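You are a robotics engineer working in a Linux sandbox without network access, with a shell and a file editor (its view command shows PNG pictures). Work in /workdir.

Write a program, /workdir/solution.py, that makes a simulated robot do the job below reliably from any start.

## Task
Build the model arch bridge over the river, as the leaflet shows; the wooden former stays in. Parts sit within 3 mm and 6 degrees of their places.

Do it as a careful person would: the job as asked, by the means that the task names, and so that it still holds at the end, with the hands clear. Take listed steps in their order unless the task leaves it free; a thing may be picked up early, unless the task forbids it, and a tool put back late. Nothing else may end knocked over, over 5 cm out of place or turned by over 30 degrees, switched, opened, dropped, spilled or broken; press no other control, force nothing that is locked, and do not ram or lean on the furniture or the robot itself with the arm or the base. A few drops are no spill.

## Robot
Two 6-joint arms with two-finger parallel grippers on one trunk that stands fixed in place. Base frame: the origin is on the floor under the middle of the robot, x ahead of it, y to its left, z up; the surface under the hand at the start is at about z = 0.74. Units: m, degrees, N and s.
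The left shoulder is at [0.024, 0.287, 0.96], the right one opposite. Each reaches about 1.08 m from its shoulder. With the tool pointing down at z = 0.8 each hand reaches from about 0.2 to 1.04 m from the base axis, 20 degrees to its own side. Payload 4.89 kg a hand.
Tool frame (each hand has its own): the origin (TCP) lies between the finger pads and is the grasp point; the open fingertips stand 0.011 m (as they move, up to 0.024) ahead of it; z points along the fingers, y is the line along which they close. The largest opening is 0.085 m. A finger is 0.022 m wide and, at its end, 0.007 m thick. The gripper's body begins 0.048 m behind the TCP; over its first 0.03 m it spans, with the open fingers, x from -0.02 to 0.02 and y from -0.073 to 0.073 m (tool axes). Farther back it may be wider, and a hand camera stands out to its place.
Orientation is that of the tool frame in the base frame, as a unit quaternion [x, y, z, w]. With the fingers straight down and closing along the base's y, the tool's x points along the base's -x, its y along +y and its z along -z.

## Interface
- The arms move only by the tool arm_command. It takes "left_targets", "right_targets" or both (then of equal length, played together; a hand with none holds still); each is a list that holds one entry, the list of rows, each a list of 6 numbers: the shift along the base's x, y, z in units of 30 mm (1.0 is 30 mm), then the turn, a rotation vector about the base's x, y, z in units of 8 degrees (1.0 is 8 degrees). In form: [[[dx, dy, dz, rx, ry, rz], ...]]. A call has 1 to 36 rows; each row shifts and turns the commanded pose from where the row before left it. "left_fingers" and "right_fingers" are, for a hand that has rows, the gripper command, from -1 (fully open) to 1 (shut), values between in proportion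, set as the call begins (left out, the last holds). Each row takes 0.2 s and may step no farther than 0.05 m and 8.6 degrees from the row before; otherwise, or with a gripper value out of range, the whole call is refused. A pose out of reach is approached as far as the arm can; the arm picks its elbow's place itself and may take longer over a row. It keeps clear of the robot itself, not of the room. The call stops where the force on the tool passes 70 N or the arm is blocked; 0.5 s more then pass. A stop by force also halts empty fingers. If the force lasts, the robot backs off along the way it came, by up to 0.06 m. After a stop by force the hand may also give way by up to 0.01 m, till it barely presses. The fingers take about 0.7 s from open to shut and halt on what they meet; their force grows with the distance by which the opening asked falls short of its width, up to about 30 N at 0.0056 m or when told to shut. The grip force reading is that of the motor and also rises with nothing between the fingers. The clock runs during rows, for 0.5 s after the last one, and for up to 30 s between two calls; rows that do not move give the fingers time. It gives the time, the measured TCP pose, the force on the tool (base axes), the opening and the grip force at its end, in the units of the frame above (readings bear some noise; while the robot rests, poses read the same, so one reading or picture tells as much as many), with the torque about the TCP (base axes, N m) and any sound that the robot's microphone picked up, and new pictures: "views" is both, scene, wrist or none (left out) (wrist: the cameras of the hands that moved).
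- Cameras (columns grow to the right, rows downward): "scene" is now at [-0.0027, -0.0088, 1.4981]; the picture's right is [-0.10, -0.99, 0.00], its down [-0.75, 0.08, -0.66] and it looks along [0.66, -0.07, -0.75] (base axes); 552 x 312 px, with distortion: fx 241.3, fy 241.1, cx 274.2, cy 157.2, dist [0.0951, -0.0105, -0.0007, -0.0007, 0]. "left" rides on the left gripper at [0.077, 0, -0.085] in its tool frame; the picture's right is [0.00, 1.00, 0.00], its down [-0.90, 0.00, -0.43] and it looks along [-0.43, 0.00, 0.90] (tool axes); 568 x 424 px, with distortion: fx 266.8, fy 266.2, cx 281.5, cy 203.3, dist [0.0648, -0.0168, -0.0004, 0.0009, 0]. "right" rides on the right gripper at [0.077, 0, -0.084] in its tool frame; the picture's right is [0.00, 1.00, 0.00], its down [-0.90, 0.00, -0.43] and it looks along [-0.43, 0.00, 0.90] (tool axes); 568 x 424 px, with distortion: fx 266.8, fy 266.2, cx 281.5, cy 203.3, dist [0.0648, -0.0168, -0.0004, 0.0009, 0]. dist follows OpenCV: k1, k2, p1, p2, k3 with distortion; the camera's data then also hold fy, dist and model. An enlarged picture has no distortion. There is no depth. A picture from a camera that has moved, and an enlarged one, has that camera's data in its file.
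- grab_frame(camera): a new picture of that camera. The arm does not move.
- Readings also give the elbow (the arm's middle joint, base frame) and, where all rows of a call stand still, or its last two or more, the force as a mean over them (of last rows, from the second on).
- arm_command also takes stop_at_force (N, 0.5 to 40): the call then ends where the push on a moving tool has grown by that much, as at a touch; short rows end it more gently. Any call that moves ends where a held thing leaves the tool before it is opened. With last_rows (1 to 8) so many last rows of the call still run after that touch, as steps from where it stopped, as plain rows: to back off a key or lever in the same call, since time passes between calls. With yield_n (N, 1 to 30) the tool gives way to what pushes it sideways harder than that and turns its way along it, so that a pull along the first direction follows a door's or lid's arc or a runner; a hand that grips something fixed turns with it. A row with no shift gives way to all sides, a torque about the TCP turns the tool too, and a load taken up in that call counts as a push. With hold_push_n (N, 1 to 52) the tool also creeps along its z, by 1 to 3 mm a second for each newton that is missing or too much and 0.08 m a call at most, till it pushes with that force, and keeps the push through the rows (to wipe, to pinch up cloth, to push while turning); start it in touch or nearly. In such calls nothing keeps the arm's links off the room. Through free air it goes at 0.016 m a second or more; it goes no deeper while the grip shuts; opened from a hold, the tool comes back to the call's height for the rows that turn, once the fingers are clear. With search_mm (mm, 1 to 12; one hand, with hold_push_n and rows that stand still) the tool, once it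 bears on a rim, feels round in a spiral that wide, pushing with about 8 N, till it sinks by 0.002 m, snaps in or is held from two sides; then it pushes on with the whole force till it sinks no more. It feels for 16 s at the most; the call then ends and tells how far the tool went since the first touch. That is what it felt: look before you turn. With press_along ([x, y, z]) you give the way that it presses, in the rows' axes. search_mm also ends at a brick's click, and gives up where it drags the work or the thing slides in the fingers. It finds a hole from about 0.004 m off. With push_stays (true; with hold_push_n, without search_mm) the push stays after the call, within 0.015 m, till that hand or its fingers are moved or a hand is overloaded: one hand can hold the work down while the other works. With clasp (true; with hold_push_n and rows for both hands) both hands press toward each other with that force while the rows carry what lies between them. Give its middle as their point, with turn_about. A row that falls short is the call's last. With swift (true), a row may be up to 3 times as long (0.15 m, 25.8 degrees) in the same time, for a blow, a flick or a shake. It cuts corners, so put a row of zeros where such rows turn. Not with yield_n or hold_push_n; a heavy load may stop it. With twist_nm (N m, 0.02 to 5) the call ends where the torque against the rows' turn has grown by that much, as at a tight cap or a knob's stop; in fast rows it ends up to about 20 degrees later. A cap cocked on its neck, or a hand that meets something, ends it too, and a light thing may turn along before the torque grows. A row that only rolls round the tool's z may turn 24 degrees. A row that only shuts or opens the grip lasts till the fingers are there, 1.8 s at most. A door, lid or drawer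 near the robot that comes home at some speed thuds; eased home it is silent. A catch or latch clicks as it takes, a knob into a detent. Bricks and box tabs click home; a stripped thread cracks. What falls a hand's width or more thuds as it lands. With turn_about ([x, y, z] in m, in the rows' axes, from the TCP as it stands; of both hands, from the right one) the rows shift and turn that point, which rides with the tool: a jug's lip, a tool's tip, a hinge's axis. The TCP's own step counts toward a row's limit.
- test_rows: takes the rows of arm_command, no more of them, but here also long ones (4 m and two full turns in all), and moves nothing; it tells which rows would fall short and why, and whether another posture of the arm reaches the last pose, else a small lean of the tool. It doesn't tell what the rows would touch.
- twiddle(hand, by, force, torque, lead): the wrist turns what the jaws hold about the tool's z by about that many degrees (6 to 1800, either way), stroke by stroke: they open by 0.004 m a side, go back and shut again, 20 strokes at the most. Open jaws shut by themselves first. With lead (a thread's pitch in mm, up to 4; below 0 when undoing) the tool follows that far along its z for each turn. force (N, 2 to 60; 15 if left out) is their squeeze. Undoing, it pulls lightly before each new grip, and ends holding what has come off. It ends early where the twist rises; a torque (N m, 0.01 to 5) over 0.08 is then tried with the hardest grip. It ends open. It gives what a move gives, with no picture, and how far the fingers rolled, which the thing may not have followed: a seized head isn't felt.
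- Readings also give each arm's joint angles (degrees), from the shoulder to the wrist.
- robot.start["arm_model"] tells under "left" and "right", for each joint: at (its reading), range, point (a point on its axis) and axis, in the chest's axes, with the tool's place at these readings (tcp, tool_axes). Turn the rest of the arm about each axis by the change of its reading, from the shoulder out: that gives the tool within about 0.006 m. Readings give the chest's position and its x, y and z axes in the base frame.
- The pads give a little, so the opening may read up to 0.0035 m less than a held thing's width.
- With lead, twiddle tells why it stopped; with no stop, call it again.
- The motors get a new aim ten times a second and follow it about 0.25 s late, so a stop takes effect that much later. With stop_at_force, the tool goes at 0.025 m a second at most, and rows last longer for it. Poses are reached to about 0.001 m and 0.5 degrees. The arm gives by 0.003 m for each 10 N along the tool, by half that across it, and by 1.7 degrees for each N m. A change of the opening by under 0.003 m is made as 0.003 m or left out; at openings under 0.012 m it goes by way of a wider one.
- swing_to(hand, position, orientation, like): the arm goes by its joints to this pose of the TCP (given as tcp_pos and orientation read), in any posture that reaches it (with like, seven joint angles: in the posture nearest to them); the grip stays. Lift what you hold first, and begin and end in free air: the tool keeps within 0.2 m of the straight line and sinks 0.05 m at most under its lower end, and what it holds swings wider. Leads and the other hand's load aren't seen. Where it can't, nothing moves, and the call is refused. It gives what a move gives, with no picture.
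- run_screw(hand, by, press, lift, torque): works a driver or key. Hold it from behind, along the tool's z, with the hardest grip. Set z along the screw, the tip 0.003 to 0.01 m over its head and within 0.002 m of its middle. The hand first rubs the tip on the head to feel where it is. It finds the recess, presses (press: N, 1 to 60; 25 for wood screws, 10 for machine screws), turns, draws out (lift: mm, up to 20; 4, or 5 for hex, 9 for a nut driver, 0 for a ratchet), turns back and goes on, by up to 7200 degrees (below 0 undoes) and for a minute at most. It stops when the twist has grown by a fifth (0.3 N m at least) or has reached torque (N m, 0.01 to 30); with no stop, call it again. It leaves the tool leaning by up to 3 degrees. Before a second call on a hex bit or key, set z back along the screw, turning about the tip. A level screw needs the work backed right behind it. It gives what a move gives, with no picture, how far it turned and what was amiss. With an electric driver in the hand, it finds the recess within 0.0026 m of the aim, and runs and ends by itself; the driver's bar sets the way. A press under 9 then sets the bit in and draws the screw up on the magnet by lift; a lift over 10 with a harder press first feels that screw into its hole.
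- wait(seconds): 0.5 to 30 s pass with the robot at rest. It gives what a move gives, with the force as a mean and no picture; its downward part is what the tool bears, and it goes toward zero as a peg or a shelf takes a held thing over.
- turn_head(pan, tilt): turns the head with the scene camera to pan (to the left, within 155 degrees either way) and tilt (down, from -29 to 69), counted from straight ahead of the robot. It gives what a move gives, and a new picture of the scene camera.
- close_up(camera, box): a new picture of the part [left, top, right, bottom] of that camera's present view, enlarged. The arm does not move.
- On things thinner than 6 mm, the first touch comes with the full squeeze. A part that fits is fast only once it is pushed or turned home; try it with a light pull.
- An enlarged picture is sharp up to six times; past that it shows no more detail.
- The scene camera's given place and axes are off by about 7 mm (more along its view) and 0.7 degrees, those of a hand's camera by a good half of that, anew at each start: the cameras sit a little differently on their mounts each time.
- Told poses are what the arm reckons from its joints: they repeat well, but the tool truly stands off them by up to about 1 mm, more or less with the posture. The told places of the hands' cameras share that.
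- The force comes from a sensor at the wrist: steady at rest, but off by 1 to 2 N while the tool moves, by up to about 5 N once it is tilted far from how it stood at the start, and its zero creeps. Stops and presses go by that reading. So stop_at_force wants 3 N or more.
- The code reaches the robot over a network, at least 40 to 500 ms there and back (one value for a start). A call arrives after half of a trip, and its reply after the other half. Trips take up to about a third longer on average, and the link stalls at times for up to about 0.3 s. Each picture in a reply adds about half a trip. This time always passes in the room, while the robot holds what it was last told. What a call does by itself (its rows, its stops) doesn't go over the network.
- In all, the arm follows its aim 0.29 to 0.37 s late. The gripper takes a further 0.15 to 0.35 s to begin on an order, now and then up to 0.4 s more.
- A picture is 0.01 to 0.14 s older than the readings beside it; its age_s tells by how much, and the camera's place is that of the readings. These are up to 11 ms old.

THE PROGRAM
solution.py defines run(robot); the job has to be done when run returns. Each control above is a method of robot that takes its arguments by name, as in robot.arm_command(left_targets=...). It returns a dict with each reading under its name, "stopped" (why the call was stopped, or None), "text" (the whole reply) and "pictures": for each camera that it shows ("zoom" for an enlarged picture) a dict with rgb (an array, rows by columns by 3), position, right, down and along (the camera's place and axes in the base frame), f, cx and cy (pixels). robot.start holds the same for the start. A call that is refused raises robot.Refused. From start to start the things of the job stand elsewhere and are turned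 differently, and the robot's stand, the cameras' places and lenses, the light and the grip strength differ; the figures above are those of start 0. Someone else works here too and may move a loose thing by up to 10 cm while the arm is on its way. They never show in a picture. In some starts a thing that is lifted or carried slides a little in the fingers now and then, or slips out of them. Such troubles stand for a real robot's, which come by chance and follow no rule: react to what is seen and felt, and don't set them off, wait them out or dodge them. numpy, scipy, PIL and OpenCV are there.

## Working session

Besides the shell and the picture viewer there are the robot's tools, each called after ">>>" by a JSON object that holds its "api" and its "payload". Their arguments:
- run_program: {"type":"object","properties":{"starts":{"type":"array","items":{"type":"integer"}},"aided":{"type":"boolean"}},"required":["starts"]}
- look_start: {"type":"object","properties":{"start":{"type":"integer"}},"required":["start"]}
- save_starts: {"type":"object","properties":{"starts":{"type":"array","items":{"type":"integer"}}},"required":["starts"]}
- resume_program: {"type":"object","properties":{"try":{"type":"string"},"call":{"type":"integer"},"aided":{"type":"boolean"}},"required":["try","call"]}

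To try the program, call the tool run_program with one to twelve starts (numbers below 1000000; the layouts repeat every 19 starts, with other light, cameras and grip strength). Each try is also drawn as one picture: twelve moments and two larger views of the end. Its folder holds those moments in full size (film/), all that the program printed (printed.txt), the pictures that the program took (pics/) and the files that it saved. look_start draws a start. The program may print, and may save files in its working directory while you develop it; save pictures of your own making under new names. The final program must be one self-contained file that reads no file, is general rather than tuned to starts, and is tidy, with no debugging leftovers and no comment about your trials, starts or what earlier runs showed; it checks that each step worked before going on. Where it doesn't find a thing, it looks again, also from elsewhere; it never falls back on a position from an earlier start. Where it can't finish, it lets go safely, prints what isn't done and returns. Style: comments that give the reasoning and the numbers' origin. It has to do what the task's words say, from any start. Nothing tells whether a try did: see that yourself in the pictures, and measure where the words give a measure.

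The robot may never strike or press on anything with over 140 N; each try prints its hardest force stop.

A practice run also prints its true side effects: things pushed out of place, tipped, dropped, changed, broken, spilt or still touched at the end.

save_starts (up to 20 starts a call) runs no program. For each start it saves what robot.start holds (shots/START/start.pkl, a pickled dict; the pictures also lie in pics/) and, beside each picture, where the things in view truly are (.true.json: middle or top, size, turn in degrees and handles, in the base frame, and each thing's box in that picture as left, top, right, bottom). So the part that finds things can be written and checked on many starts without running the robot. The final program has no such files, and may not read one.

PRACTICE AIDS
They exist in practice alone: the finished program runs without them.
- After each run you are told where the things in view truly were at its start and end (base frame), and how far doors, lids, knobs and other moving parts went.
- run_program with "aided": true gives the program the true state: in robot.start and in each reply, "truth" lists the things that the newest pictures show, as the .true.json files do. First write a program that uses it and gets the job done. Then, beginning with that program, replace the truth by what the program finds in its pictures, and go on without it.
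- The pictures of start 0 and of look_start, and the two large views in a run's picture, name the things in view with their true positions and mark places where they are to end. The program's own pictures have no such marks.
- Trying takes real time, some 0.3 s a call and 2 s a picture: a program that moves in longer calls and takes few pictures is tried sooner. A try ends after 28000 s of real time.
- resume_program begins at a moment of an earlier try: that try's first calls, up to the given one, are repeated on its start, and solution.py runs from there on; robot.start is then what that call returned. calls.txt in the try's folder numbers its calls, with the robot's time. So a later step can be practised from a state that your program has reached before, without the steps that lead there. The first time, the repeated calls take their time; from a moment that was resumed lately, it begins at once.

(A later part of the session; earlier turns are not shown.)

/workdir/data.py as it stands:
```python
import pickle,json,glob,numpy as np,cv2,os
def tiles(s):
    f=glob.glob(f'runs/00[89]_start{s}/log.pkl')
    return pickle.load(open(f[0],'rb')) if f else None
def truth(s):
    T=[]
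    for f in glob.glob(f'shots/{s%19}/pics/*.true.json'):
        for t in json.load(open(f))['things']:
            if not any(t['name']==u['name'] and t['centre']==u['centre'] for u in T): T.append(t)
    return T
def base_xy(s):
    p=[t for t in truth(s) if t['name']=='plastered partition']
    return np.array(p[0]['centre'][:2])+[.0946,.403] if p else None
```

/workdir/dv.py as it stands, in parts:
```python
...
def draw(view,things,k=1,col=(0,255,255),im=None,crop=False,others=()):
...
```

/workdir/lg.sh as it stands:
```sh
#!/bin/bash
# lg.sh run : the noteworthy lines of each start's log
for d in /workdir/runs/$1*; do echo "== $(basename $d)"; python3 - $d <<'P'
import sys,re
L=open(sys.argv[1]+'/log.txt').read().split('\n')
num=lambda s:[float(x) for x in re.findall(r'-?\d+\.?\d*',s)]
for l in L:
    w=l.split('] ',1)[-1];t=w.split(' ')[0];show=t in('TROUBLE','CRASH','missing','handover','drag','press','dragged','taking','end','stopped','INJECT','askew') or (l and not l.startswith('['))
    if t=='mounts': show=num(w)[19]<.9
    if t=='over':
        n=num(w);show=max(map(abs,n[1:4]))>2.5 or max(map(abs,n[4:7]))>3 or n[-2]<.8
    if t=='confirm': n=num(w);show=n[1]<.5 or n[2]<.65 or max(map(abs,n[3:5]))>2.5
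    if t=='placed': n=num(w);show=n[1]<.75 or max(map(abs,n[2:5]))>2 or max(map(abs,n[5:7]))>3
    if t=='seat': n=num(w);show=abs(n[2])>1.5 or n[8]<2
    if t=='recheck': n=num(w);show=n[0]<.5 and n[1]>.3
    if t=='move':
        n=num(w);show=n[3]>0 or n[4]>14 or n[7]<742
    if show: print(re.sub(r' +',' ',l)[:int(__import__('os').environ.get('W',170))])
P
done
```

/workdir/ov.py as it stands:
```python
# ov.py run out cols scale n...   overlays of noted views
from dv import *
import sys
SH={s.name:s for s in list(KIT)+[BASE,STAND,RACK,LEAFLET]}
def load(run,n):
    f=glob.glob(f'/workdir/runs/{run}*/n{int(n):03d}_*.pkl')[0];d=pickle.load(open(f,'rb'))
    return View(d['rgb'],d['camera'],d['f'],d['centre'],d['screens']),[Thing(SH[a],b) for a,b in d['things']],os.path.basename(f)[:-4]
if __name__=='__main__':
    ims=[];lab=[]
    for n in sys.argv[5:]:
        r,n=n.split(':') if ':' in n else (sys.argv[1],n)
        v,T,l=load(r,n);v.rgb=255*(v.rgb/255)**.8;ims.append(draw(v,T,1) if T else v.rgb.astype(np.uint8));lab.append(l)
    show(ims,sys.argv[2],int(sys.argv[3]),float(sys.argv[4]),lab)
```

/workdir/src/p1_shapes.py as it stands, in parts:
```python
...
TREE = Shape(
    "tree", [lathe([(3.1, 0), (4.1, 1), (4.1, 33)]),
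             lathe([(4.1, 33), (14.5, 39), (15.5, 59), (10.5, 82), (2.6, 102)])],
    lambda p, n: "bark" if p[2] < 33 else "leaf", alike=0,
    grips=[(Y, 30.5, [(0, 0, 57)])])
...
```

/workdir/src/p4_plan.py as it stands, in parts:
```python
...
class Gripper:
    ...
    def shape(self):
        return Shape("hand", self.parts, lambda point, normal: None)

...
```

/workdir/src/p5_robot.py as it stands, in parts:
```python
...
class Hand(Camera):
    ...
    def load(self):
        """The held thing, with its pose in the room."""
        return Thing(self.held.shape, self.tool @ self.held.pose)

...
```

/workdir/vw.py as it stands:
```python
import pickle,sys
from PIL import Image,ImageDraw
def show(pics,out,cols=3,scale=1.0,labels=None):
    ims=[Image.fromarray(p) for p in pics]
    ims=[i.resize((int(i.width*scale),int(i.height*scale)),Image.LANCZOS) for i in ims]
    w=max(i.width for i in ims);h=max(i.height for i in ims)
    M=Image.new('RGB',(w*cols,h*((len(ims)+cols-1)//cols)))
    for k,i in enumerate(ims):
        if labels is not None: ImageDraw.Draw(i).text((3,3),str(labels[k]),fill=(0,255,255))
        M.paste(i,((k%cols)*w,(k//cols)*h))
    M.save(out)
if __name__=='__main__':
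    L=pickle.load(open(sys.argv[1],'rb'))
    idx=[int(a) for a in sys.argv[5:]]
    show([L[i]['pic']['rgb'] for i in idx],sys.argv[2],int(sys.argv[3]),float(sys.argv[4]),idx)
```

```bash
cd /workdir && sed -n 290,545p src/p6_job.py
```

```text
            if (outside(BASE.solids, apply(inv(self.base.pose), thing.cloud) * (1, 1, 0) + 6 * Z) < -3).any():
                yield thing in parts and self.onward(thing, seats, self.things(thing))
                yield self.aside(thing)
        move = self.to_seat(parts, seats, self.things())
        yield move and functools.partial(self.carry, move)
        for thing in parts:
            yield self.onward(thing, seats, self.things(thing))
        for thing in parts:
            yield self.aside(thing, lambda move: self.onward(Thing(shape, move.goal), seats, self.things(thing)))
        for thing in parts:
            sites = np.array([thing.middle] + [seat[:3, 3] for seat in seats])
            distance = {other: KDTree(sites).query(other.cloud)[0].min() for other in self.loose if other is not thing}
            neighbours = [other for other in sorted(distance, key=distance.get) if distance[other] < 150]
            # The nearest neighbours are thought away one after the other, till that helps.
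            for count in range(1, min(len(neighbours), 5) + 1):
                rest = [other for other in self.things(thing) if other not in neighbours[:count]]
                if self.onward(thing, seats, rest) or self.to_table(thing, np.inf, rest):
                    yield self.aside(neighbours[count - 1])
                    break
        for thing in parts:
            best = min(drags(thing, self.things(thing), self.table), key=lambda way: way[0], default=None)
            yield best and functools.partial(self.drag, thing, *best[1:])

    # -- one carry

    def confirm(self, hand, thing):
        """Measure a loose thing with the hand's camera; it is forgotten if it isn't there."""
        view = hand.look(box_round([thing], 22))
        finder, others = Finder(view, hand.grey, thing.middle), self.things(thing)
        seen = fitted(view, thing, others, ON_TABLE)
        score = finder.judged(seen, others)[0]
        note("confirm", view, [seen], score, seen.score, difference(thing.pose, seen.pose)[[0, 1, 5]])  #dev
        if score < 0.4 or seen.score < 0.55:
            self.loose.remove(thing)
            raise Trouble(f"the {thing.shape.name} isn't where it was thought to be", thing.middle)
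        upright_tree = not thing.shape.alike and not rest_of(thing)
        thing.pose = shift(*seen.middle - thing.middle) @ thing.pose if upright_tree else seen.pose

    def pick(self, hand, thing, grasp, opening):
        lift, before = lift_over(thing, grasp), Thing(thing.shape, thing.pose)
        self.travel(hand, raised(grasp.tool, lift), opening)
        self.confirm(hand, thing)
        if apart(before, thing) > 5:
            raise Trouble(f"the {thing.shape.name} lies a little elsewhere")
        tool = thing.pose @ inv(before.pose) @ grasp.tool
        hand.move(raised(tool, lift))
        if hand.feel(tool, 4, 12):
            hand.move(raised(tool, lift))
            raise Trouble(f"the fingers met something on the way down to the {thing.shape.name}", thing.middle)
        self.loose.remove(thing)
        if not hand.grip(thing.shape, grasp, tool):
            hand.open_to(opening)
            hand.move(raised(tool, lift))
            raise Trouble(f"the fingers didn't shut on the {thing.shape.name}'s width", thing.middle)

    def measure_grip(self, hand, goal, guides):
        """Measure how the held thing sits, and its guides in the same pictures. Returns the corrected goal."""
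        shape, tool, grip = hand.held.shape, hand.tool, hand.held.pose
        both = [hand.load, Thing(shape, goal)]
        near = hand.look(box_round(both, 30))
        far = self.head.look(box_round(both, 45), screens=[hand.screen])
        frame, far_camera = pose(goal[:3, 3]), far.camera
        rest = [thing for thing in self.things() if thing not in guides]

        def offset(values):
            return frame @ shift(*values[6:9]) @ turn(Z * values[9]) @ inv(frame)

        def arrange(values, start):
            shown = [Thing(shape, tool @ nudge(values) @ start)]
            shown += [Thing(thing.shape, offset(values) @ thing.pose) for thing in guides]
            return ([(near, near.camera, thing) for thing in shown]
                    + [(far, offset(values) @ far_camera @ shift(*values[10:]), thing) for thing in shown])

        def agreement(place, views):
            return np.array([fitted(view, Thing(shape, tool @ place), self.things(), [0.01] * 6, reaches=(1,)).score
                             for view in views]) @ (0.7, 0.3)

        # The pads let a thing slide along them and turn about their axis. Its
        # weight does most of that, so the tries spread downward.
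        free = [2, 0.8, 2, 0.4, 3, 0.4] if shape.alike else [2, 0.8, 2, 1.5, 3, 1.5]
        down = unit(-tool[2, :3] * (1, 0, 1))
        slides = sorted(itertools.product((0, 5, 10), (0, -5, 5), (0, -7, 7, -14, 14)), key=norm)
        best, start = 0, grip
        for sunk, across, angle in slides:
            guess = shift(*sunk * down + across * np.cross(Y, down)) @ turn(Y * angle) @ grip
            values, _ = fit(lambda values: [(view, view.camera, Thing(shape, tool @ nudge(values) @ guess))
                                            for view in (near, far)], free, self.things())
            score = agreement(nudge(values) @ guess, (near, far)) - 0.002 * norm((sunk, across, angle))
            if score > best:
                best, start = score, nudge(values) @ guess
            if best > 0.85:
                break
        values, support = fit(lambda values: arrange(values, start), free + [1.2, 1.2, 0.6, 0.3] + [1] * 3,
                              rest, reaches=(3, 2, 1.5, 1, 0.7))
        hand.held = Thing(shape, nudge(values) @ start)
        note("over", near, [t for v, _, t in arrange(values, start) if v is near], difference(grip, hand.held.pose), values[6:], support, best, agreement(hand.held.pose, (near, far)), slides.index((sunk, across, angle)))  #dev
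        note("overhead", far, [t for v, _, t in arrange(values, start) if v is far])  #dev
        return offset(values) @ goal

    def lower(self, hand, put, beyond):
        """Lower the held thing until it bears. Returns how far it stays above its place."""
        hand.move(shift(z=HOVER - 8) @ put)
        free = hand.force
        hand.feel(shift(z=-beyond) @ put, 0.7, 10)
        note("seat", difference(put, hand.tool), hand.force - free)  #dev
        return hand.tool[2, 3] - put[2, 3]

    def let_go(self, hand, opening):
        hand.play([shift(z=1.0) @ hand.aim])  # takes most of the push off, so that nothing springs away
        hand.open_to(opening)
        hand.move(raised(hand.aim, HOVER + 25))

    def seat(self, hand, move):
        """Put the held part home in its seat, and check it there."""
        shape, place = hand.held.shape, move.put @ move.grasp.grip
        guides = [thing for thing in self.built if thing.shape is DECK] if shape is PARAPET else [self.base] + self.built
        points = cloud_of(self.things(), place[:3, 3])
        # The pockets take a part from 1.4 mm off; their rims stand 3.5 mm or more over the seats.
        for offset in ((0, 0), (0, 0), (1.5, 0), (-1.5, 0), (0, 1.5), (0, -1.5)):
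            put = shift(*offset) @ self.measure_grip(hand, place, guides) @ inv(hand.held.pose)
            if room_at(hand.side, place @ inv(hand.held.pose), move.release, points) < 0.5:
                raise Trouble(f"the {shape.name} has slid too far in the fingers to be seated")
            if self.lower(hand, put, 2.5) < 2:
                break
            hand.move(shift(z=HOVER) @ put)
        else:
            raise Trouble(f"the {shape.name} doesn't go home", place[:3, 3])
        self.let_go(hand, move.release)
        thing = Thing(shape, move.goal)
        view = hand.look(box_round([thing], 25))
        seen = fitted(view, thing, self.things(), (1.5, 1.5, 1, 3, 3, 3))
        note("placed", view, [seen], seen.score, seen.middle - thing.middle, difference(thing.pose, seen.pose)[3:])  #dev
        self.built.append(thing)
        if seen.score < 0.6 or norm((seen.middle - thing.middle)[:2]) > 2.8 or angle_between(seen.pose[:3, 2], thing.pose[:3, 2]) > 5:
            raise Trouble(f"the {shape.name} doesn't look right in its seat", thing.middle)
        self.setbacks = 0

    def set_down(self, hand, move):
        """Put the held thing on the table, and check it there."""
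        shape, place = hand.held.shape, move.put @ move.grasp.grip
        self.measure_grip(hand, place, [])
        self.lower(hand, place @ inv(hand.held.pose), 3)
        self.let_go(hand, move.release)
        thing = Thing(shape, place)
        thing.pose = pose(thing.middle) @ upending(-place[:3, :3] @ rests(shape)[rest_of(thing)][2, :3]
                                                   ) @ shift(*-thing.middle) @ place
        thing.pose = shift(z=self.table - thing.corners[:, 2].min()) @ thing.pose
        self.loose.append(thing)
        self.confirm(hand, thing)

    def carry(self, move):
        hand, seats = self.hands[move.side], [seat for _, seats in self.steps for seat in seats]
        note("move", move.thing.shape.name, hand.name, move.thing.middle, rest_of(move.thing), move.cost, "to", move.goal[:3, 3], move.grasp.tool is not None and move.grasp.tool[:3, 2], move.put[:3, 2], move.opening, move.release)  #dev
        if not hand.held:
            self.pick(hand, move.thing, move.grasp, move.opening)
        self.travel(hand, shift(z=HOVER) @ move.put @ move.grasp.grip @ inv(hand.held.pose), rise=(25, 3))
        (self.seat if any(move.goal is seat for seat in seats) else self.set_down)(hand, move)

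    def unload(self, hand, seats=()):
        """Bring what a hand holds to one of the seats if it can be done, or else to the table."""
        options = [Grasp(None, hand.held.pose, hand.width)], [(0, hand.side)]
        move = (self.to_seat([hand.load], seats, self.things(), options)
                or self.to_table(hand.load, np.inf, self.things(), options))
        if not move:
            raise Trouble(f"no place to put the {hand.held.shape.name} down")
        self.carry(move)

    def hand_over(self, thing, side, give, opening, place, take):
        """Pass a thing from hand to hand, which turns it about an axis that no single grasp can."""
        giver, taker, shape = self.hands[side], self.hands[-side], thing.shape
        note("handover", shape.name, giver.name, thing.middle, place[:3, 3], give.grip[:3, 3], take.grip[:3, 3])  #dev
        self.pick(giver, thing, give, opening)
        self.travel(giver, place @ inv(giver.held.pose), rise=(25, 0))
        self.measure_grip(giver, place, [])
        self.travel(taker, giver.load.pose @ inv(take.grip) @ shift(z=-80), take.width + 20)
        taker.move(taker.aim @ shift(z=40))
        giver.play([giver.aim])
        view = taker.look(box_round([giver.load], 20))
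        view.screens.append(giver.screen)
        seen = fitted(view, giver.load, [], (2, 2, 2, 2, 2, 2))
        note("taking", view, [seen], seen.score, difference(giver.load.pose, seen.pose))  #dev
        tool = seen.pose @ inv(take.grip)
        taker.move(tool @ shift(z=-40))
        if taker.feel(tool, 4, 10) or not taker.grip(shape, take, tool):
            taker.open_to(take.width + 20)
            taker.move(tool @ shift(z=-80))
            raise Trouble(f"the {taker.name} hand couldn't take the {shape.name} over")
        giver.open_to(give.width + 20)
        giver.move(giver.aim @ shift(z=-80))
        self.park(giver)
        needed, seats = self.open_steps()[0]
        self.unload(taker, seats if needed is shape else ())

    def drag(self, thing, side, tool, slide):
        """Slide a thing over the table with the rubber of the shut fingertips."""
        hand, before = self.hands[side], Thing(thing.shape, thing.pose)
        note("drag", thing.shape.name, hand.name, tool[:3, 3], tool[:3, 2], slide)  #dev
        self.travel(hand, shift(z=30) @ tool, 0)
        self.confirm(hand, thing)
        if apart(before, thing) > 5:
            raise Trouble(f"the {thing.shape.name} lies a little elsewhere")
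        hand.move(shift(z=8) @ tool)
        free = hand.force
        hand.feel(shift(z=-2) @ tool, 0.7, 8)
        note("press", hand.force - free, difference(tool, hand.tool))  #dev
        hand.feel(shift(*slide) @ hand.aim, 4, 20)
        note("dragged", hand.force - free, difference(tool, hand.tool))  #dev
        hand.move(shift(z=30) @ hand.aim)
        thing.pose = shift(*slide) @ thing.pose
        self.confirm(hand, thing)

    # -- the whole

    def advance(self, shape, seats):
        if not any(thing.shape is shape for thing in self.loose):
            self.search_all_over()
        action = next(filter(None, self.choices(shape, seats)), None)
        if not action:
            raise Trouble(f"no {shape.name} can be brought to its seat")
        action()

    def build(self):
        self.find_base()
        self.calibrate()
        self.survey()
        self.steps = [(shape, [self.base.pose @ seat for seat in seats]) for shape, seats in STEPS]
        if self.missing():
            self.search_all_over()
        sites = []
        for _ in range(70):
            try:
                holders = [hand for hand in self.hands.values() if hand.held]
                if holders:
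                    self.unload(holders[0])
                elif sites:
                    self.take_stock(sites.pop())
                elif self.open_steps():
                    self.advance(*self.open_steps()[0])
                    if not self.open_steps():
                        sites.append(self.base.middle)
                else:
                    break
            except Trouble as trouble:
                print(trouble)
                note("TROUBLE", trouble)  #dev
                sites += [] if trouble.site is None else [trouble.site]
                self.setbacks += 1
                if self.setbacks > 8:
                    break
        self.park()


def run(robot):
    builder = Builder(robot)
    builder.build()
    note("end", len(builder.built))  #dev
```

```bash
cd /workdir && ./lg.sh 014; ls runs/014_start12 | head -80
```

```text
== 014_start1
[71 217s 195r] over #20 [-0.24 0.37 6.06 0.11 1.46 0.13] [-0.57 -0.02 0.18 0.02 0.07 -0.03 0.05] 0.92 0.91 0.91 3
[79 236s 210r] confirm #23 0.83 0.99 [-0.69 2.62 3.02]
[79 236s 210r] TROUBLE the former lies a little elsewhere
[131 352s 316r] over #37 [-0.49 0.6 2.82 -0.2 -0.64 0.07] [ 0.41 -0.31 0.13 -0.3 -0.22 -0.06 -0.04] 0.89 0.93 0.95 0
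[137 364s 326r] placed #39 1.00 [-0.09 -0.06 2.01] [1.11 0.19 0.08]
[206 540s 490r] over #57 [0.45 0.07 6.93 0.16 0.07 0.13] [ 0.06 0.08 0.29 0.05 -0.04 0.24 0.75] 0.89 0.95 0.96 3
[271 740s 678r] stopped right stopped in row 17 (right hand): the force on the tool changed by as mu [0.5 0.5 0.8] [709.42 63.2 823.03] 29.10
[271 740s 678r] seat [-0.73 1.37 9.44 0.07 0.18 0.16] [-0.3 0.1 0.8]
[295 784s 713r] recheck abutment True 0.48 0.46 [np.float64(2.1), np.float64(0.0), np.float64(0.8)]
[295 784s 713r] recheck spandrel True 0.38 0.31 [np.float64(0.0), np.float64(1.9), np.float64(0.5)]
[295 784s 713r] end 15
== 014_start12
[120 349s 303r] placed #34 1.00 [ 0.03 -0.03 0.76] [-3.39 0.73 -0.35]
[122 354s 306r] TROUBLE the arch segment lies a little elsewhere
[199 543s 477r] move deck left [940.65 69.18 747.19] 0 18.38 to [805.46 69.65 829.75] [-0. -0.29 -0.96] [ 0. 0.29 -0.96] 61 69
[233 670s 636r] move parapet left [886.18 58.33 752.2 ] 0 34.93 to [785.46 69.69 836.65] [-0.14 -0.07 -0.99] [ 0. 0.07 -1. ] 22.50 22.50
[242 714s 669r] over #65 [ 6.54 -0.2 -0.15 0.4 -0.65 -0.01] [ 1.75 -0.13 -0.23 -0.23 -0.56 0.18 -0.07] 0.85 0.73 0.73 44
[244 723s 678r] stopped left stopped in row 24 (left hand): the force on the tool changed by as muc [0.5 0. 0.7] [786.68 14.04 879.87] 8.80
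[244 723s 678r] seat [-0.29 -0.42 3.78 0.3 0.01 -0.07] [0.3 0.4 0.9]
[247 724s 683r] over #67 [-6.33 -0.14 0.17 0.28 0.55 0.46] [ 1.04 -0.14 0.04 0.09 -0.6 0.16 0.1 ] 0.89 0.79 0.79 44
[249 734s 695r] stopped left stopped in row 24 (left hand): the force on the tool changed by as muc [0.4 0.1 1.6] [787.18 7.34 879.67] 8.80
[249 734s 695r] seat [ 0.07 -0.4 4.1 0.15 0.12 0.46] [0. 0.3 1.4]
[252 735s 701r] over #69 [ 6.78 -0.15 -0.4 0.08 -0.87 -0.42] [ 1.73 -0.41 -0.43 -0.18 -0.55 0.18 0.03] 0.86 0.77 0.79 44
[258 750s 719r] placed #71 0.90 [ 2.12 -0.43 0.58] [-1.44 -0.27 0.15]
[273 802s 776r] placed #75 0.84 [ 3.22 1.94 -0.68] [ 2.2 -5.44 0.51]
[273 802s 776r] TROUBLE the tree doesn't look right in its seat
[289 834s 802r] recheck spandrel True 0.38 0.35 [np.float64(0.0), np.float64(0.0), np.float64(1.6)]
[289 834s 803r] recheck tree True 0.34 1.99 [np.float64(1.6), np.float64(2.7), np.float64(0.8)]
[297 872s 845r] TROUBLE the tree has slid too far in the fingers to be seated
[297 872s 884r] TROUBLE no place to put the tree down
[297 872s 923r] TROUBLE no place to put the tree down
[297 872s 964r] TROUBLE no place to put the tree down
[297 872s 1007r] TROUBLE no place to put the tree down
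[297 872s 1047r] TROUBLE no place to put the tree down
[297 872s 1089r] TROUBLE no place to put the tree down
[297 872s 1132r] TROUBLE no place to put the tree down
[299 912s 1196r] end 14
== 014_start14
[15 56s 42r] CRASH Traceback (most recent call last):
 File "solution.py", line 1888, in run
 try: _run(Spy())
 ~~~~^^^^^^^
 File "solution.py", line 1869, in run
 builder.build()
 ~~~~~~~~~~~~~^^
 File "solution.py", line 1838, in build
 self.calibrate()
 ~~~~~~~~~~~~~~^^
 File "solution.py", line 1409, in calibrate
 if self.view_from(hand, self.base.middle, distance, heading * hand.side, leans):
 ~~~~~~~~~~~~~~^^^^^^^^^^^^^^^^^^^^^^^^^^^^^^^^^^^^^^^^^^^^^^^^^^^^^^^^^^^^^^
 File "solution.py", line 1382, in view_from
 self.travel(hand, tool, 85)
 ~~~~~~~~~~~^^^^^^^^^^^^^^^^
 File "solution.py", line 1368, in travel
 hand.move(*way, **({} if opening is None else hand.fingers(opening)))
 ~~~~~~~~~^^^^^^^^^^^^^^^^^^^^^^^^^^^^^^^^^^^^^^^^^^^^^^^^^^^^^^^^^^^^
 File "solution.py", line 1293, in move
 raise Trouble(stopped or f"the {self.name} arm fell short by {miss.round(1)}", self.tool[:3, 3])
<run_path>.Trouble: the left arm fell short by [ 2. 1.3 2. -0.1 0.1 0.2]
== 014_start5
[66 222s 198r] stopped left stopped in row 6 (left hand): the held thing left the tool; the comman [ 0.4 0.8 -0.5] [737.53 268.32 863.32] 9.60
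[66 222s 198r] TROUBLE the abutment is no longer in the fingers
[84 251s 229r] missing #23 abutment 0.78 [722. 264. 766.]; [0]
[162 466s 405r] confirm #44 0.02 0.21 [0.23 2.69 3.62]
[162 466s 405r] TROUBLE the arch segment isn't where it was thought to be
[179 501s 434r] missing #48 arch segm 0.82 [709. -53. 749.]; [0]
[189 537s 463r] stopped left stopped in row 23 (left hand): the force on the tool changed by as muc [1.9 0.3 0.5] [806.63 53.22 833.62] 43.20
[189 537s 463r] seat [ 0.62 0.24 4.04 -0.3 -0.1 -0.09] [ 0.3 -1.1 1.8]
[192 538s 466r] over #52 [-1.45 0.16 3.57 0.14 -0.92 -0.05] [-0.15 -0.05 0.67 0.1 -0.08 -0.1 0.44] 0.86 0.91 0.95 0
[221 599s 523r] over #60 [ 0.34 0.8 3.11 0.1 2.44 -0.12] [ 1.27 0. 0.13 0.03 0.16 -0.13 0.66] 0.81 0.71 0.89 44
[302 821s 749r] CRASH Traceback (most recent call last):
 File "solution.py", line 1888, in run
 try: _run(Spy())
 ~~~~^^^^^^^
 File "solution.py", line 1869, in run
 builder.build()
 ~~~~~~~~~~~~~^^
 File "solution.py", line 1852, in build
 self.advance(*self.open_steps()[0])
 ~~~~~~~~~~~~^^^^^^^^^^^^^^^^^^^^^^^
 File "solution.py", line 1834, in advance
 action()
 ~~~~~~^^
 File "solution.py", line 1769, in carry
 self.pick(hand, move.thing, move.grasp, move.opening)
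 ~~~~~~~~~^^^^^^^^^^^^^^^^^^^^^^^^^^^^^^^^^^^^^^^^^^^^
 File "solution.py", line 1655, in pick
 self.travel(hand, raised(grasp.tool, lift), opening)
 ~~~~~~~~~~~^^^^^^^^^^^^^^^^^^^^^^^^^^^^^^^^^^^^^^^^^
 File "solution.py", line 1362, in travel
 self.park(other)
 ~~~~~~~~~^^^^^^^
 File "solution.py", line 1373, in park
 self.travel(hand, hand.home)
 ~~~~~~~~~~~^^^^^^^^^^^^^^^^^
 File "solution.py", line 1368, in travel
 hand.move(*way, **({} if opening is None else hand.fingers(opening)))
 ~~~~~~~~~^^^^^^^^^^^^^^^^^^^^^^^^^^^^^^^^^^^^^^^^^^^^^^^^^^^^^^^^^^^^
 File "solution.py", line 1289, in move
 stopped = self.play(poses, **options)
 File "solution.py", line 1270, in play
 self.reply = self.robot.arm_command(**{self.name + "_targets": [rows]}, **options)
 ~~~~~~~~~~~~~~~~~~~~~~^^^^^^^^^^^^^^^^^^^^^^^^^^^^^^^^^^^^^^^^^^^^^^^
 File "solution.py", line 1884, in f
 r=a(**k);_N['calls']=_N.get('calls',0)+1;_N['clock']=r.get('clock',_N.get('clock'))
 ~~~~~~~~~~~~^^
Refused: row 29 steps farther than a row can; nothing moved
calls.txt
film
film.png
log.txt
n001_base.pkl
n002_calibrate.pkl
n003_calibrate.pkl
n004_calibrate.pkl
n005_calibrate.pkl
n006_calibrate.pkl
n007_calibrate.pkl
n008_calibrate.pkl
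n009_calibrate.pkl
n010_calibrate.pkl
n011_calibrate.pkl
n012_survey.pkl
n013_survey.pkl
n014_survey.pkl
n015_confirm.pkl
n016_over.pkl
n017_overhead.pkl
n018_placed.pkl
n019_confirm.pkl
n020_over.pkl
n021_overhead.pkl
n022_placed.pkl
n023_confirm.pkl
n024_over.pkl
n025_overhead.pkl
n026_placed.pkl
n027_confirm.pkl
n028_over.pkl
n029_overhead.pkl
n030_placed.pkl
n031_confirm.pkl
n032_over.pkl
n033_overhead.pkl
n034_placed.pkl
n035_confirm.pkl
n036_confirm.pkl
n037_over.pkl
n038_overhead.pkl
n039_placed.pkl
n040_confirm.pkl
n041_over.pkl
n042_overhead.pkl
n043_placed.pkl
n044_confirm.pkl
n045_over.pkl
n046_overhead.pkl
n047_placed.pkl
n048_confirm.pkl
n049_over.pkl
n050_overhead.pkl
n051_placed.pkl
n052_confirm.pkl
n053_over.pkl
n054_overhead.pkl
n055_placed.pkl
n056_confirm.pkl
n057_over.pkl
n058_overhead.pkl
n059_placed.pkl
n060_confirm.pkl
n061_over.pkl
n062_overhead.pkl
n063_placed.pkl
n064_confirm.pkl
n065_over.pkl
n066_overhead.pkl
n067_over.pkl
n068_overhead.pkl
n069_over.pkl
n070_overhead.pkl
n071_placed.pkl
n072_confirm.pkl
n073_over.pkl
n074_overhead.pkl
n075_placed.pkl
n076_stock.pkl
```

```bash
cd /workdir && python3 ov.py 014_start12 v/o.png 2 0.9 65 66 69 71 73 75; tail -32 runs/014_start12/log.txt | cut -c1-220
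```

```text
[289 834s 802r] stock #76
[289 834s 802r] stock #77
[289 834s 802r] stock #78
[289 834s 802r] recheck tree False 0.74 1.11 [np.float64(0.2), np.float64(0.0), np.float64(1.7)]
[289 834s 802r] recheck abutment True 0.55 0.45 [np.float64(0.0), np.float64(0.0), np.float64(2.9)]
[289 834s 802r] recheck abutment True 0.71 0.77 [np.float64(0.6), np.float64(0.0), np.float64(1.2)]
[289 834s 802r] recheck former True 0.20 0.07 [np.float64(0.0), np.float64(0.0), np.float64(0.6)]
[289 834s 802r] recheck arch segment True 0.36 0.21 [np.float64(0.0), np.float64(0.0), np.float64(2.9)]
[289 834s 802r] recheck arch segment True 0.38 0.22 [np.float64(0.0), np.float64(0.0), np.float64(1.2)]
[289 834s 802r] recheck arch segment True 0.36 0.30 [np.float64(0.0), np.float64(0.0), np.float64(1.8)]
[289 834s 802r] recheck arch segment True 0.32 0.20 [np.float64(0.0), np.float64(0.0), np.float64(3.5)]
[289 834s 802r] recheck keystone True 0.45 0.21 [np.float64(0.0), np.float64(0.0), np.float64(0.3)]
[289 834s 802r] recheck spandrel True 0.60 0.61 [np.float64(1.8), np.float64(0.0), np.float64(0.9)]
[289 834s 802r] recheck spandrel True 0.38 0.35 [np.float64(0.0), np.float64(0.0), np.float64(1.6)]
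[289 834s 802r] recheck deck True 0.63 1.66 [np.float64(0.8), np.float64(1.9), np.float64(1.5)]
[289 834s 803r] recheck parapet True 0.85 2.61 [np.float64(1.7), np.float64(2.2), np.float64(1.5)]
[289 834s 803r] recheck parapet True 0.61 2.67 [np.float64(1.8), np.float64(3.2), np.float64(3.2)]
[289 834s 803r] recheck tree True 0.34 1.99 [np.float64(1.6), np.float64(2.7), np.float64(0.8)]
[289 834s 811r] move tree right [ 923.58 -157.59  792.35] 0 6.70 to [859.28 -22.45 745.35] [ 0.07  0.01 -1.  ] [-0.07  0.   -1.  ] 44.50 44.50
[291 852s 821r] confirm #79 0.71 0.83 [0.34 0.71 6.49]
[294 860s 826r] shut 29.60 30.50 [0.9 0.1 0.8] [0.37 0.55 0.46 0.21 0.11 0.11]
[297 872s 845r] over #80 [ 0.69 -0.54  0.24  0.74  1.6  -0.13] [ 0.25  0.43  0.34  0.01 -0.08  0.41  0.8 ] 0.81 0.87 0.85 0
[297 872s 845r] overhead #81
[297 872s 845r] TROUBLE the tree has slid too far in the fingers to be seated
[297 872s 884r] TROUBLE no place to put the tree down
[297 872s 923r] TROUBLE no place to put the tree down
[297 872s 964r] TROUBLE no place to put the tree down
[297 872s 1007r] TROUBLE no place to put the tree down
[297 872s 1047r] TROUBLE no place to put the tree down
[297 872s 1089r] TROUBLE no place to put the tree down
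[297 872s 1132r] TROUBLE no place to put the tree down
[299 912s 1196r] end 14
```

View /workdir/v/o.png

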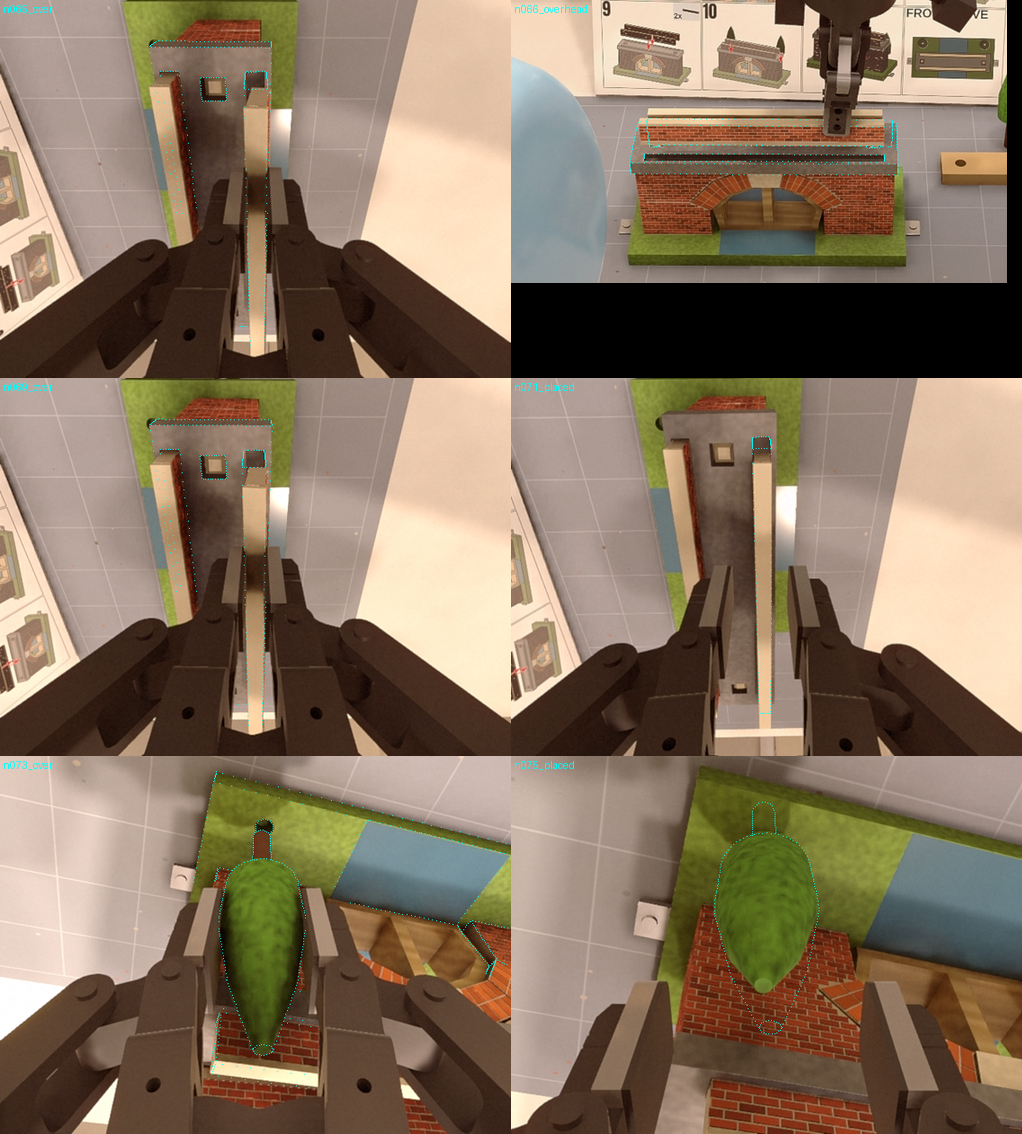

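View /workdir/runs/014_start12/film.png

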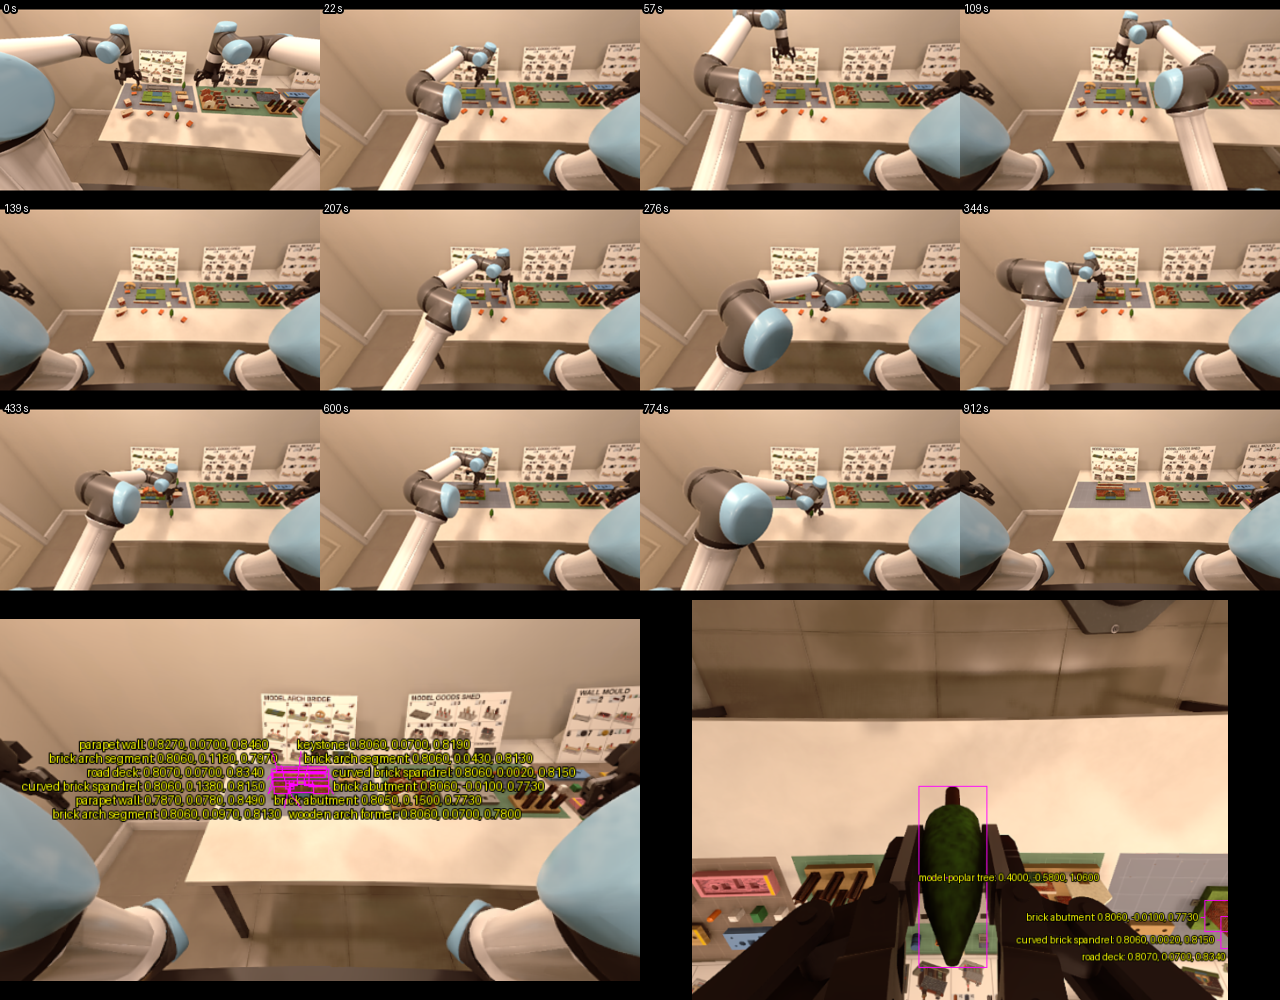

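```bash
cd /workdir && grep -A8 "move tree" runs/014_start12/log.txt | head -12 | cut -c1-260; for r in 012* 013_start3 014_start1 014_start5; do echo == $r; grep -A9 "move tree" runs/$r/log.txt | grep -E "move|over #|seat|placed|shut"| cut -c1-220; done
```

```text
[258 750s 732r] move tree left [576.19 -86.17 792.36] 0 1.61 to [859.64 161.55 745.35] [ 0.13  0.06 -0.99] [-0.13 -0.04 -0.99] 44.50 44.50
[260 768s 743r] confirm #72 0.72 0.89 [ 0.6  -0.25  2.5 ]
[263 776s 749r] shut 29.60 30.50 [ 0.2 -0.1  0.8] [-0.45 -0.22 -0.19  0.24 -0.18  0.01]
[267 789s 764r] over #73 [ 0.72 -0.59  0.49  0.69  0.91  0.02] [ 0.5   0.51  0.78 -0.03 -0.34  0.36  1.67] 0.81 0.89 0.87 0
[267 789s 764r] overhead #74
[269 797s 771r] seat [ 0.54 -0.1  -1.11  0.21  0.11 -0.08] [-0.7 -0.3  2.2]
[273 802s 776r] placed #75 0.84 [ 3.22  1.94 -0.68] [ 2.2  -5.44  0.51]
[273 802s 776r] TROUBLE the tree doesn't look right in its seat
[289 834s 802r] stock #76
--
[289 834s 811r] move tree right [ 923.58 -157.59  792.35] 0 6.70 to [859.28 -22.45 745.35] [ 0.07  0.01 -1.  ] [-0.07  0.   -1.  ] 44.50 44.50
[291 852s 821r] confirm #79 0.71 0.83 [0.34 0.71 6.49]
== 012*
== 013_start3
== 014_start1
[242 649s 608r] move tree left [ 591.21 -243.77  790.67] 0 0.02 to [ 709.17 -122.04  743.67] [-0.  0. -1.] [-0.  0. -1.] 44.50 44.50
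[248 670s 620r] shut 29.10 30.50 [ 0.3 -0.1  0.5] [-0.42  0.5  -0.55  0.24 -0.08  0.1 ]
[252 683s 635r] over #69 [0.78 0.09 0.32 0.25 0.39 0.54] [ 0.5  -0.46  0.68  0.11 -0.18  0.3   1.14] 0.86 0.88 0.89 0
[254 691s 642r] seat [-0.1   0.52 -0.9  -0.21 -0.17 -0.21] [ 0.2 -0.3  4.4]
[258 695s 646r] placed #71 0.89 [-0.27  0.25  0.12] [ 0.22  1.45 -0.03]
[258 695s 647r] move tree right [ 797.18 -217.88  790.66] 0 1.56 to [709.47  61.96 743.67] [ 0. -0. -1.] [-0.  0. -1.] 44.50 44.50
[265 722s 662r] shut 29.10 30.50 [0.4 0.9 0.3] [-0.09  0.63 -0.09  0.06 -0.1   0.13]
[269 734s 673r] over #73 [ 0.87  0.6   0.   -0.16  0.74  0.19] [ 0.12 -0.53  0.45  0.08 -0.1   0.31  1.21] 0.84 0.87 0.88 0
[271 740s 678r] seat [-0.73  1.37  9.44  0.07  0.18  0.16] [-0.3  0.1  0.8]
[274 742s 680r] over #75 [-0.15 -0.27 -0.08 -0.02 -0.15  0.32] [ 0.51 -0.2   0.64  0.02 -0.06  0.33  1.17] 0.86 0.89 0.87 0
[276 749s 688r] seat [-0.49 -0.36 -0.57  0.04 -0.13 -0.1 ] [-0.3 -0.8  4.7]
== 014_start5
[288 786s 710r] move tree right [614.07  38.51 791.43] 0 0.03 to [859.31 -71.24 744.43] [ 0.  0. -1.] [-0. -0. -1.] 44.50 44.50
[293 801s 718r] shut 29.60 30.50 [0.5 0.4 0.3] [ 0.21 -0.25 -0.   -0.27 -0.39  0.07]
[296 807s 727r] over #80 [ 0.26  0.24  0.32 -0.08 -0.06  0.48] [-0.21 -0.24  0.56  0.1   0.19  0.05 -0.2 ] 0.83 0.81 0.84 44
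[298 817s 736r] seat [-0.11  0.22 -0.78  0.15 -0.05  0.11] [-0.7 -0.3  3.9]
[302 821s 741r] placed #82 0.95 [-1.36  0.07 -0.06] [0.18 0.83 0.38]
[302 821s 746r] move tree left [734.57  95.2  791.43] 0 1.51 to [858.97 112.76 744.43] [-0.  0. -1.] [-0. -0. -1.] 44.50 44.50grep: runs/012*/log.txt: No such file or directory
grep: runs/013_start3/log.txt: No such file or directory
```

```bash
cd /workdir && cat dv.py t13.py; ls runs; python3 - <<'P'
import pickle
f=open('/workdir/runs/014_start12/truth.pkl','rb');L=[]
while True:
    try:L.append(pickle.load(f))
    except EOFError:break
for c,k,t in L:
    if c>=262 and c<=292:
        for x in t:
            if 'tree' in x['name'] and x.get('middle',[0,0,0])[1]>0.1: print(c,k,x)
P
```

```text
import os;os.environ['OMP_NUM_THREADS']='1';os.environ['OPENBLAS_NUM_THREADS']='1'
import glob,time,pickle
exec(''.join(open(f).read() for f in sorted(glob.glob('/workdir/src/p*.py'))));note=lambda *a:None
from data import tiles,truth,base_xy
from vw import show
np.set_printoptions(precision=2,suppress=True,linewidth=170)
KIND={'brick abutment':ABUTMENT,'curved brick spandrel':SPANDREL,'wooden arch former':FORMER,'brick arch segment':SEGMENT,'keystone':KEYSTONE,'road deck':DECK,'parapet wall':PARAPET,'model poplar tree':TREE}
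def true_things(s):
    return [Thing(KIND[t['name']],shift(t['centre'][0]*1000,t['centre'][1]*1000,740)@turn(Z*t['yaw'])) for t in truth(s) if t['name'] in KIND]
BASES={1:(655.6,-30),3:(705.6,20),17:(705.6,120)}
def true_base(s):
    b=BASES[s] if s in BASES else base_xy(s)*1000
    return Thing(BASE,shift(*b,740)@turn(Z*90))
def as_view(p):
    C=np.c_[p['right'],p['down'],p['along']];u,_,vt=np.linalg.svd(C)
    rgb=p['rgb']
    if 'dist' in p:
        K=np.array([[p['f'],0,p['cx']],[0,p['fy'],p['cy']],[0,0,1]]);K2=K.copy();K2[1,1]=p['f']
        rgb=cv2.undistort(rgb,K,np.array(p['dist']),None,K2)
    return View(rgb,pose(np.array(p['position'])*1000,u@vt),p['f'],(p['cx'],p['cy']))
def scene_view(s): return stitched([as_view(e['pic']) for e in tiles(s)[1:]])
def draw(view,things,k=1,col=(0,255,255),im=None,crop=False,others=()):
    if im is None: im=cv2.resize(view.rgb.clip(0,255).astype(np.uint8),None,fx=k,fy=k,interpolation=cv2.INTER_CUBIC)
    U=[]
    for t in things:
        P=apply(t.pose,t.shape.edges[t.shape.showing(apply(inv(t.pose),view.eye)-t.shape.edges)]);P=P[view.sees(P,list(things)+list(others))]
        u=((view.project(P)+.5)*k-.5).round().astype(int);U.append(u)
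        for a in u:
            if k>=2: cv2.circle(im,tuple(a),1,col,-1)
            else: im[a[1],a[0]]=col
    if crop:
        U=np.vstack(U);a=(U.min(0)-20).clip(0);b=U.max(0)+20;im=im[a[1]:b[1],a[0]:b[0]]
    return im
def hand_view(e,mount=np.zeros(6)):
    v=as_view(e['pic']);v.told=v.camera.copy();v.told[:3,3]=e['p']*1000+e['R']@[76.8,0,-84.5];v.camera=v.told@nudge(mount);v.tool=pose(e['p']*1000,e['R']);return v
def log(r): return pickle.load(open(glob.glob(f'runs/{r}*/log.pkl')[0],'rb'))
LEAF={}
def fixtures(s):
    if not LEAF: LEAF.update(pickle.load(open('/workdir/leaf.pkl','rb')))
    B=true_base(s)
    return [B,Thing(STAND,B.pose@shift(-207.3,-77.3)),Thing(RACK,B.pose@shift(-445.5,24.3)),Thing(LEAFLET,B.pose@LEAF.get(s,shift(0,-200)))]
# offline planner test: t13.py layouts...
from dv import *
import sys
class Fake:
    start=dict(pictures=dict(scene=0,left=0,right=0),left_tcp_pos=[.4,.58,1.08],right_tcp_pos=[.4,-.58,1.08],left_orientation=[0,1,0,0],right_orientation=[0,1,0,0])
def settle(shape,place):
    thing=Thing(shape,place)
    thing.pose = pose(thing.middle) @ upending(-place[:3, :3] @ rests(shape)[rest_of(thing)][2, :3]) @ shift(*-thing.middle) @ place
    thing.pose = shift(z=740 - thing.corners[:, 2].min()) @ thing.pose
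    return thing
def simulate(fx,loose,stopat=None,built=0,hook=None):
    b=Builder(Fake());b.base=fx[0];b.fixtures=fx;b.loose=loose;b.steps=[(sh,[b.base.pose@x for x in se]) for sh,se in STEPS];o=[]
    tl=lambda T:round(float(angle_between(-T[2,:3],Z)))
    for k in range(40):
        if not b.open_steps(): break
        shape,seats=b.open_steps()[0]
        if hook: hook(b,shape,o)
        t1=time.time();a=next(filter(None,b.choices(shape,seats)),None);dt=time.time()-t1
        if not a:
            o.append(f'{shape.name[:4].upper()}:NONE({dt:.0f}s)');b.loose.remove([t for t in b.loose if t.shape is shape][0]);b.built.append(Thing(shape,seats[0]));continue
        if a.func.__name__=='hand_over':
            t,side,give,op,place,take=a.args;b.loose.remove(t);o.append(f'{t.shape.name[:4]}:HO({dt:.0f}s)')
            h=b.hands[-side];h.aim=place@inv(take.grip);opt=[Grasp(None,take.grip,take.width)],[(0,-side)];T=Thing(t.shape,place)
            m=b.to_seat([T],seats,b.things(),opt) or b.to_table(T,np.inf,b.things(),opt)
            if not m: o.append('NOPUT');b.built.append(Thing(shape,seats[0]));continue
        elif a.func.__name__=='drag':
            t=a.args[0];t.pose=shift(*a.args[-1])@t.pose;o.append(f'{t.shape.name[:4]}:DRAG({dt:.0f}s)');continue
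        else:
            m=a.args[0];b.loose.remove(m.thing)
        if any(m.goal is x for x in seats):
            b.built.append(Thing(shape,m.goal))
            if m.cost>13 or dt>15: o.append(f"{shape.name[:4]}:{'LR'[m.side<0]}{m.cost:.0f}/t{tl(m.grasp.tool) if m.grasp.tool is not None else '-'},{tl(m.put)}({dt:.0f}s)")
        else:
            t=settle(m.thing.shape,m.put@m.grasp.grip);b.loose.append(t);o.append(f'{t.shape.name[:4]}:T{rest_of(m.thing)}>{rest_of(t)}({dt:.0f}s)')
    return o
if __name__=='__main__':
    for s in map(int,sys.argv[1:]):
        t0=time.time();o=simulate(fixtures(s),true_things(s));print(s,f'{time.time()-t0:.0f}s',' '.join(o),flush=True)
002_start1
003_start0
004_start0
005_start0
006_start0
007_start0
008_start0
008_start1
008_start10
008_start11
008_start2
008_start3
008_start4
008_start5
008_start6
008_start7
008_start8
008_start9
009_start12
009_start13
009_start14
009_start15
009_start16
009_start17
009_start18
010_start0
011_start0
012_start0
013_start1
013_start2
013_start3
013_start5
013_start6
013_start8
014_start1
014_start12
014_start14
014_start5
```

```bash
cd /workdir && cat > t17.py <<'P'
from ov import *
ims=[]
for r,n in [('014_start12',72),('014_start12',73),('014_start12',79),('014_start1',69),('014_start1',71),('014_start5',79),('014_start5',82),('014_start5',81)]:
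    v,T,l=load(r,n);v.rgb=255*(v.rgb/255)**.7;t=[x for x in T if x.shape is TREE][:1]
    if not t: print(r,n,l);continue
    im=draw(v,t,2,crop=True,col=(255,0,255));s=500/im.shape[0];ims.append(cv2.resize(im,None,fx=s,fy=s,interpolation=cv2.INTER_AREA))
im=np.hstack(ims);cv2.imwrite('v/o.png',im[...,::-1]);print(im.shape)
P
python3 t17.py
```

```text
(500, 2235, 3)
```

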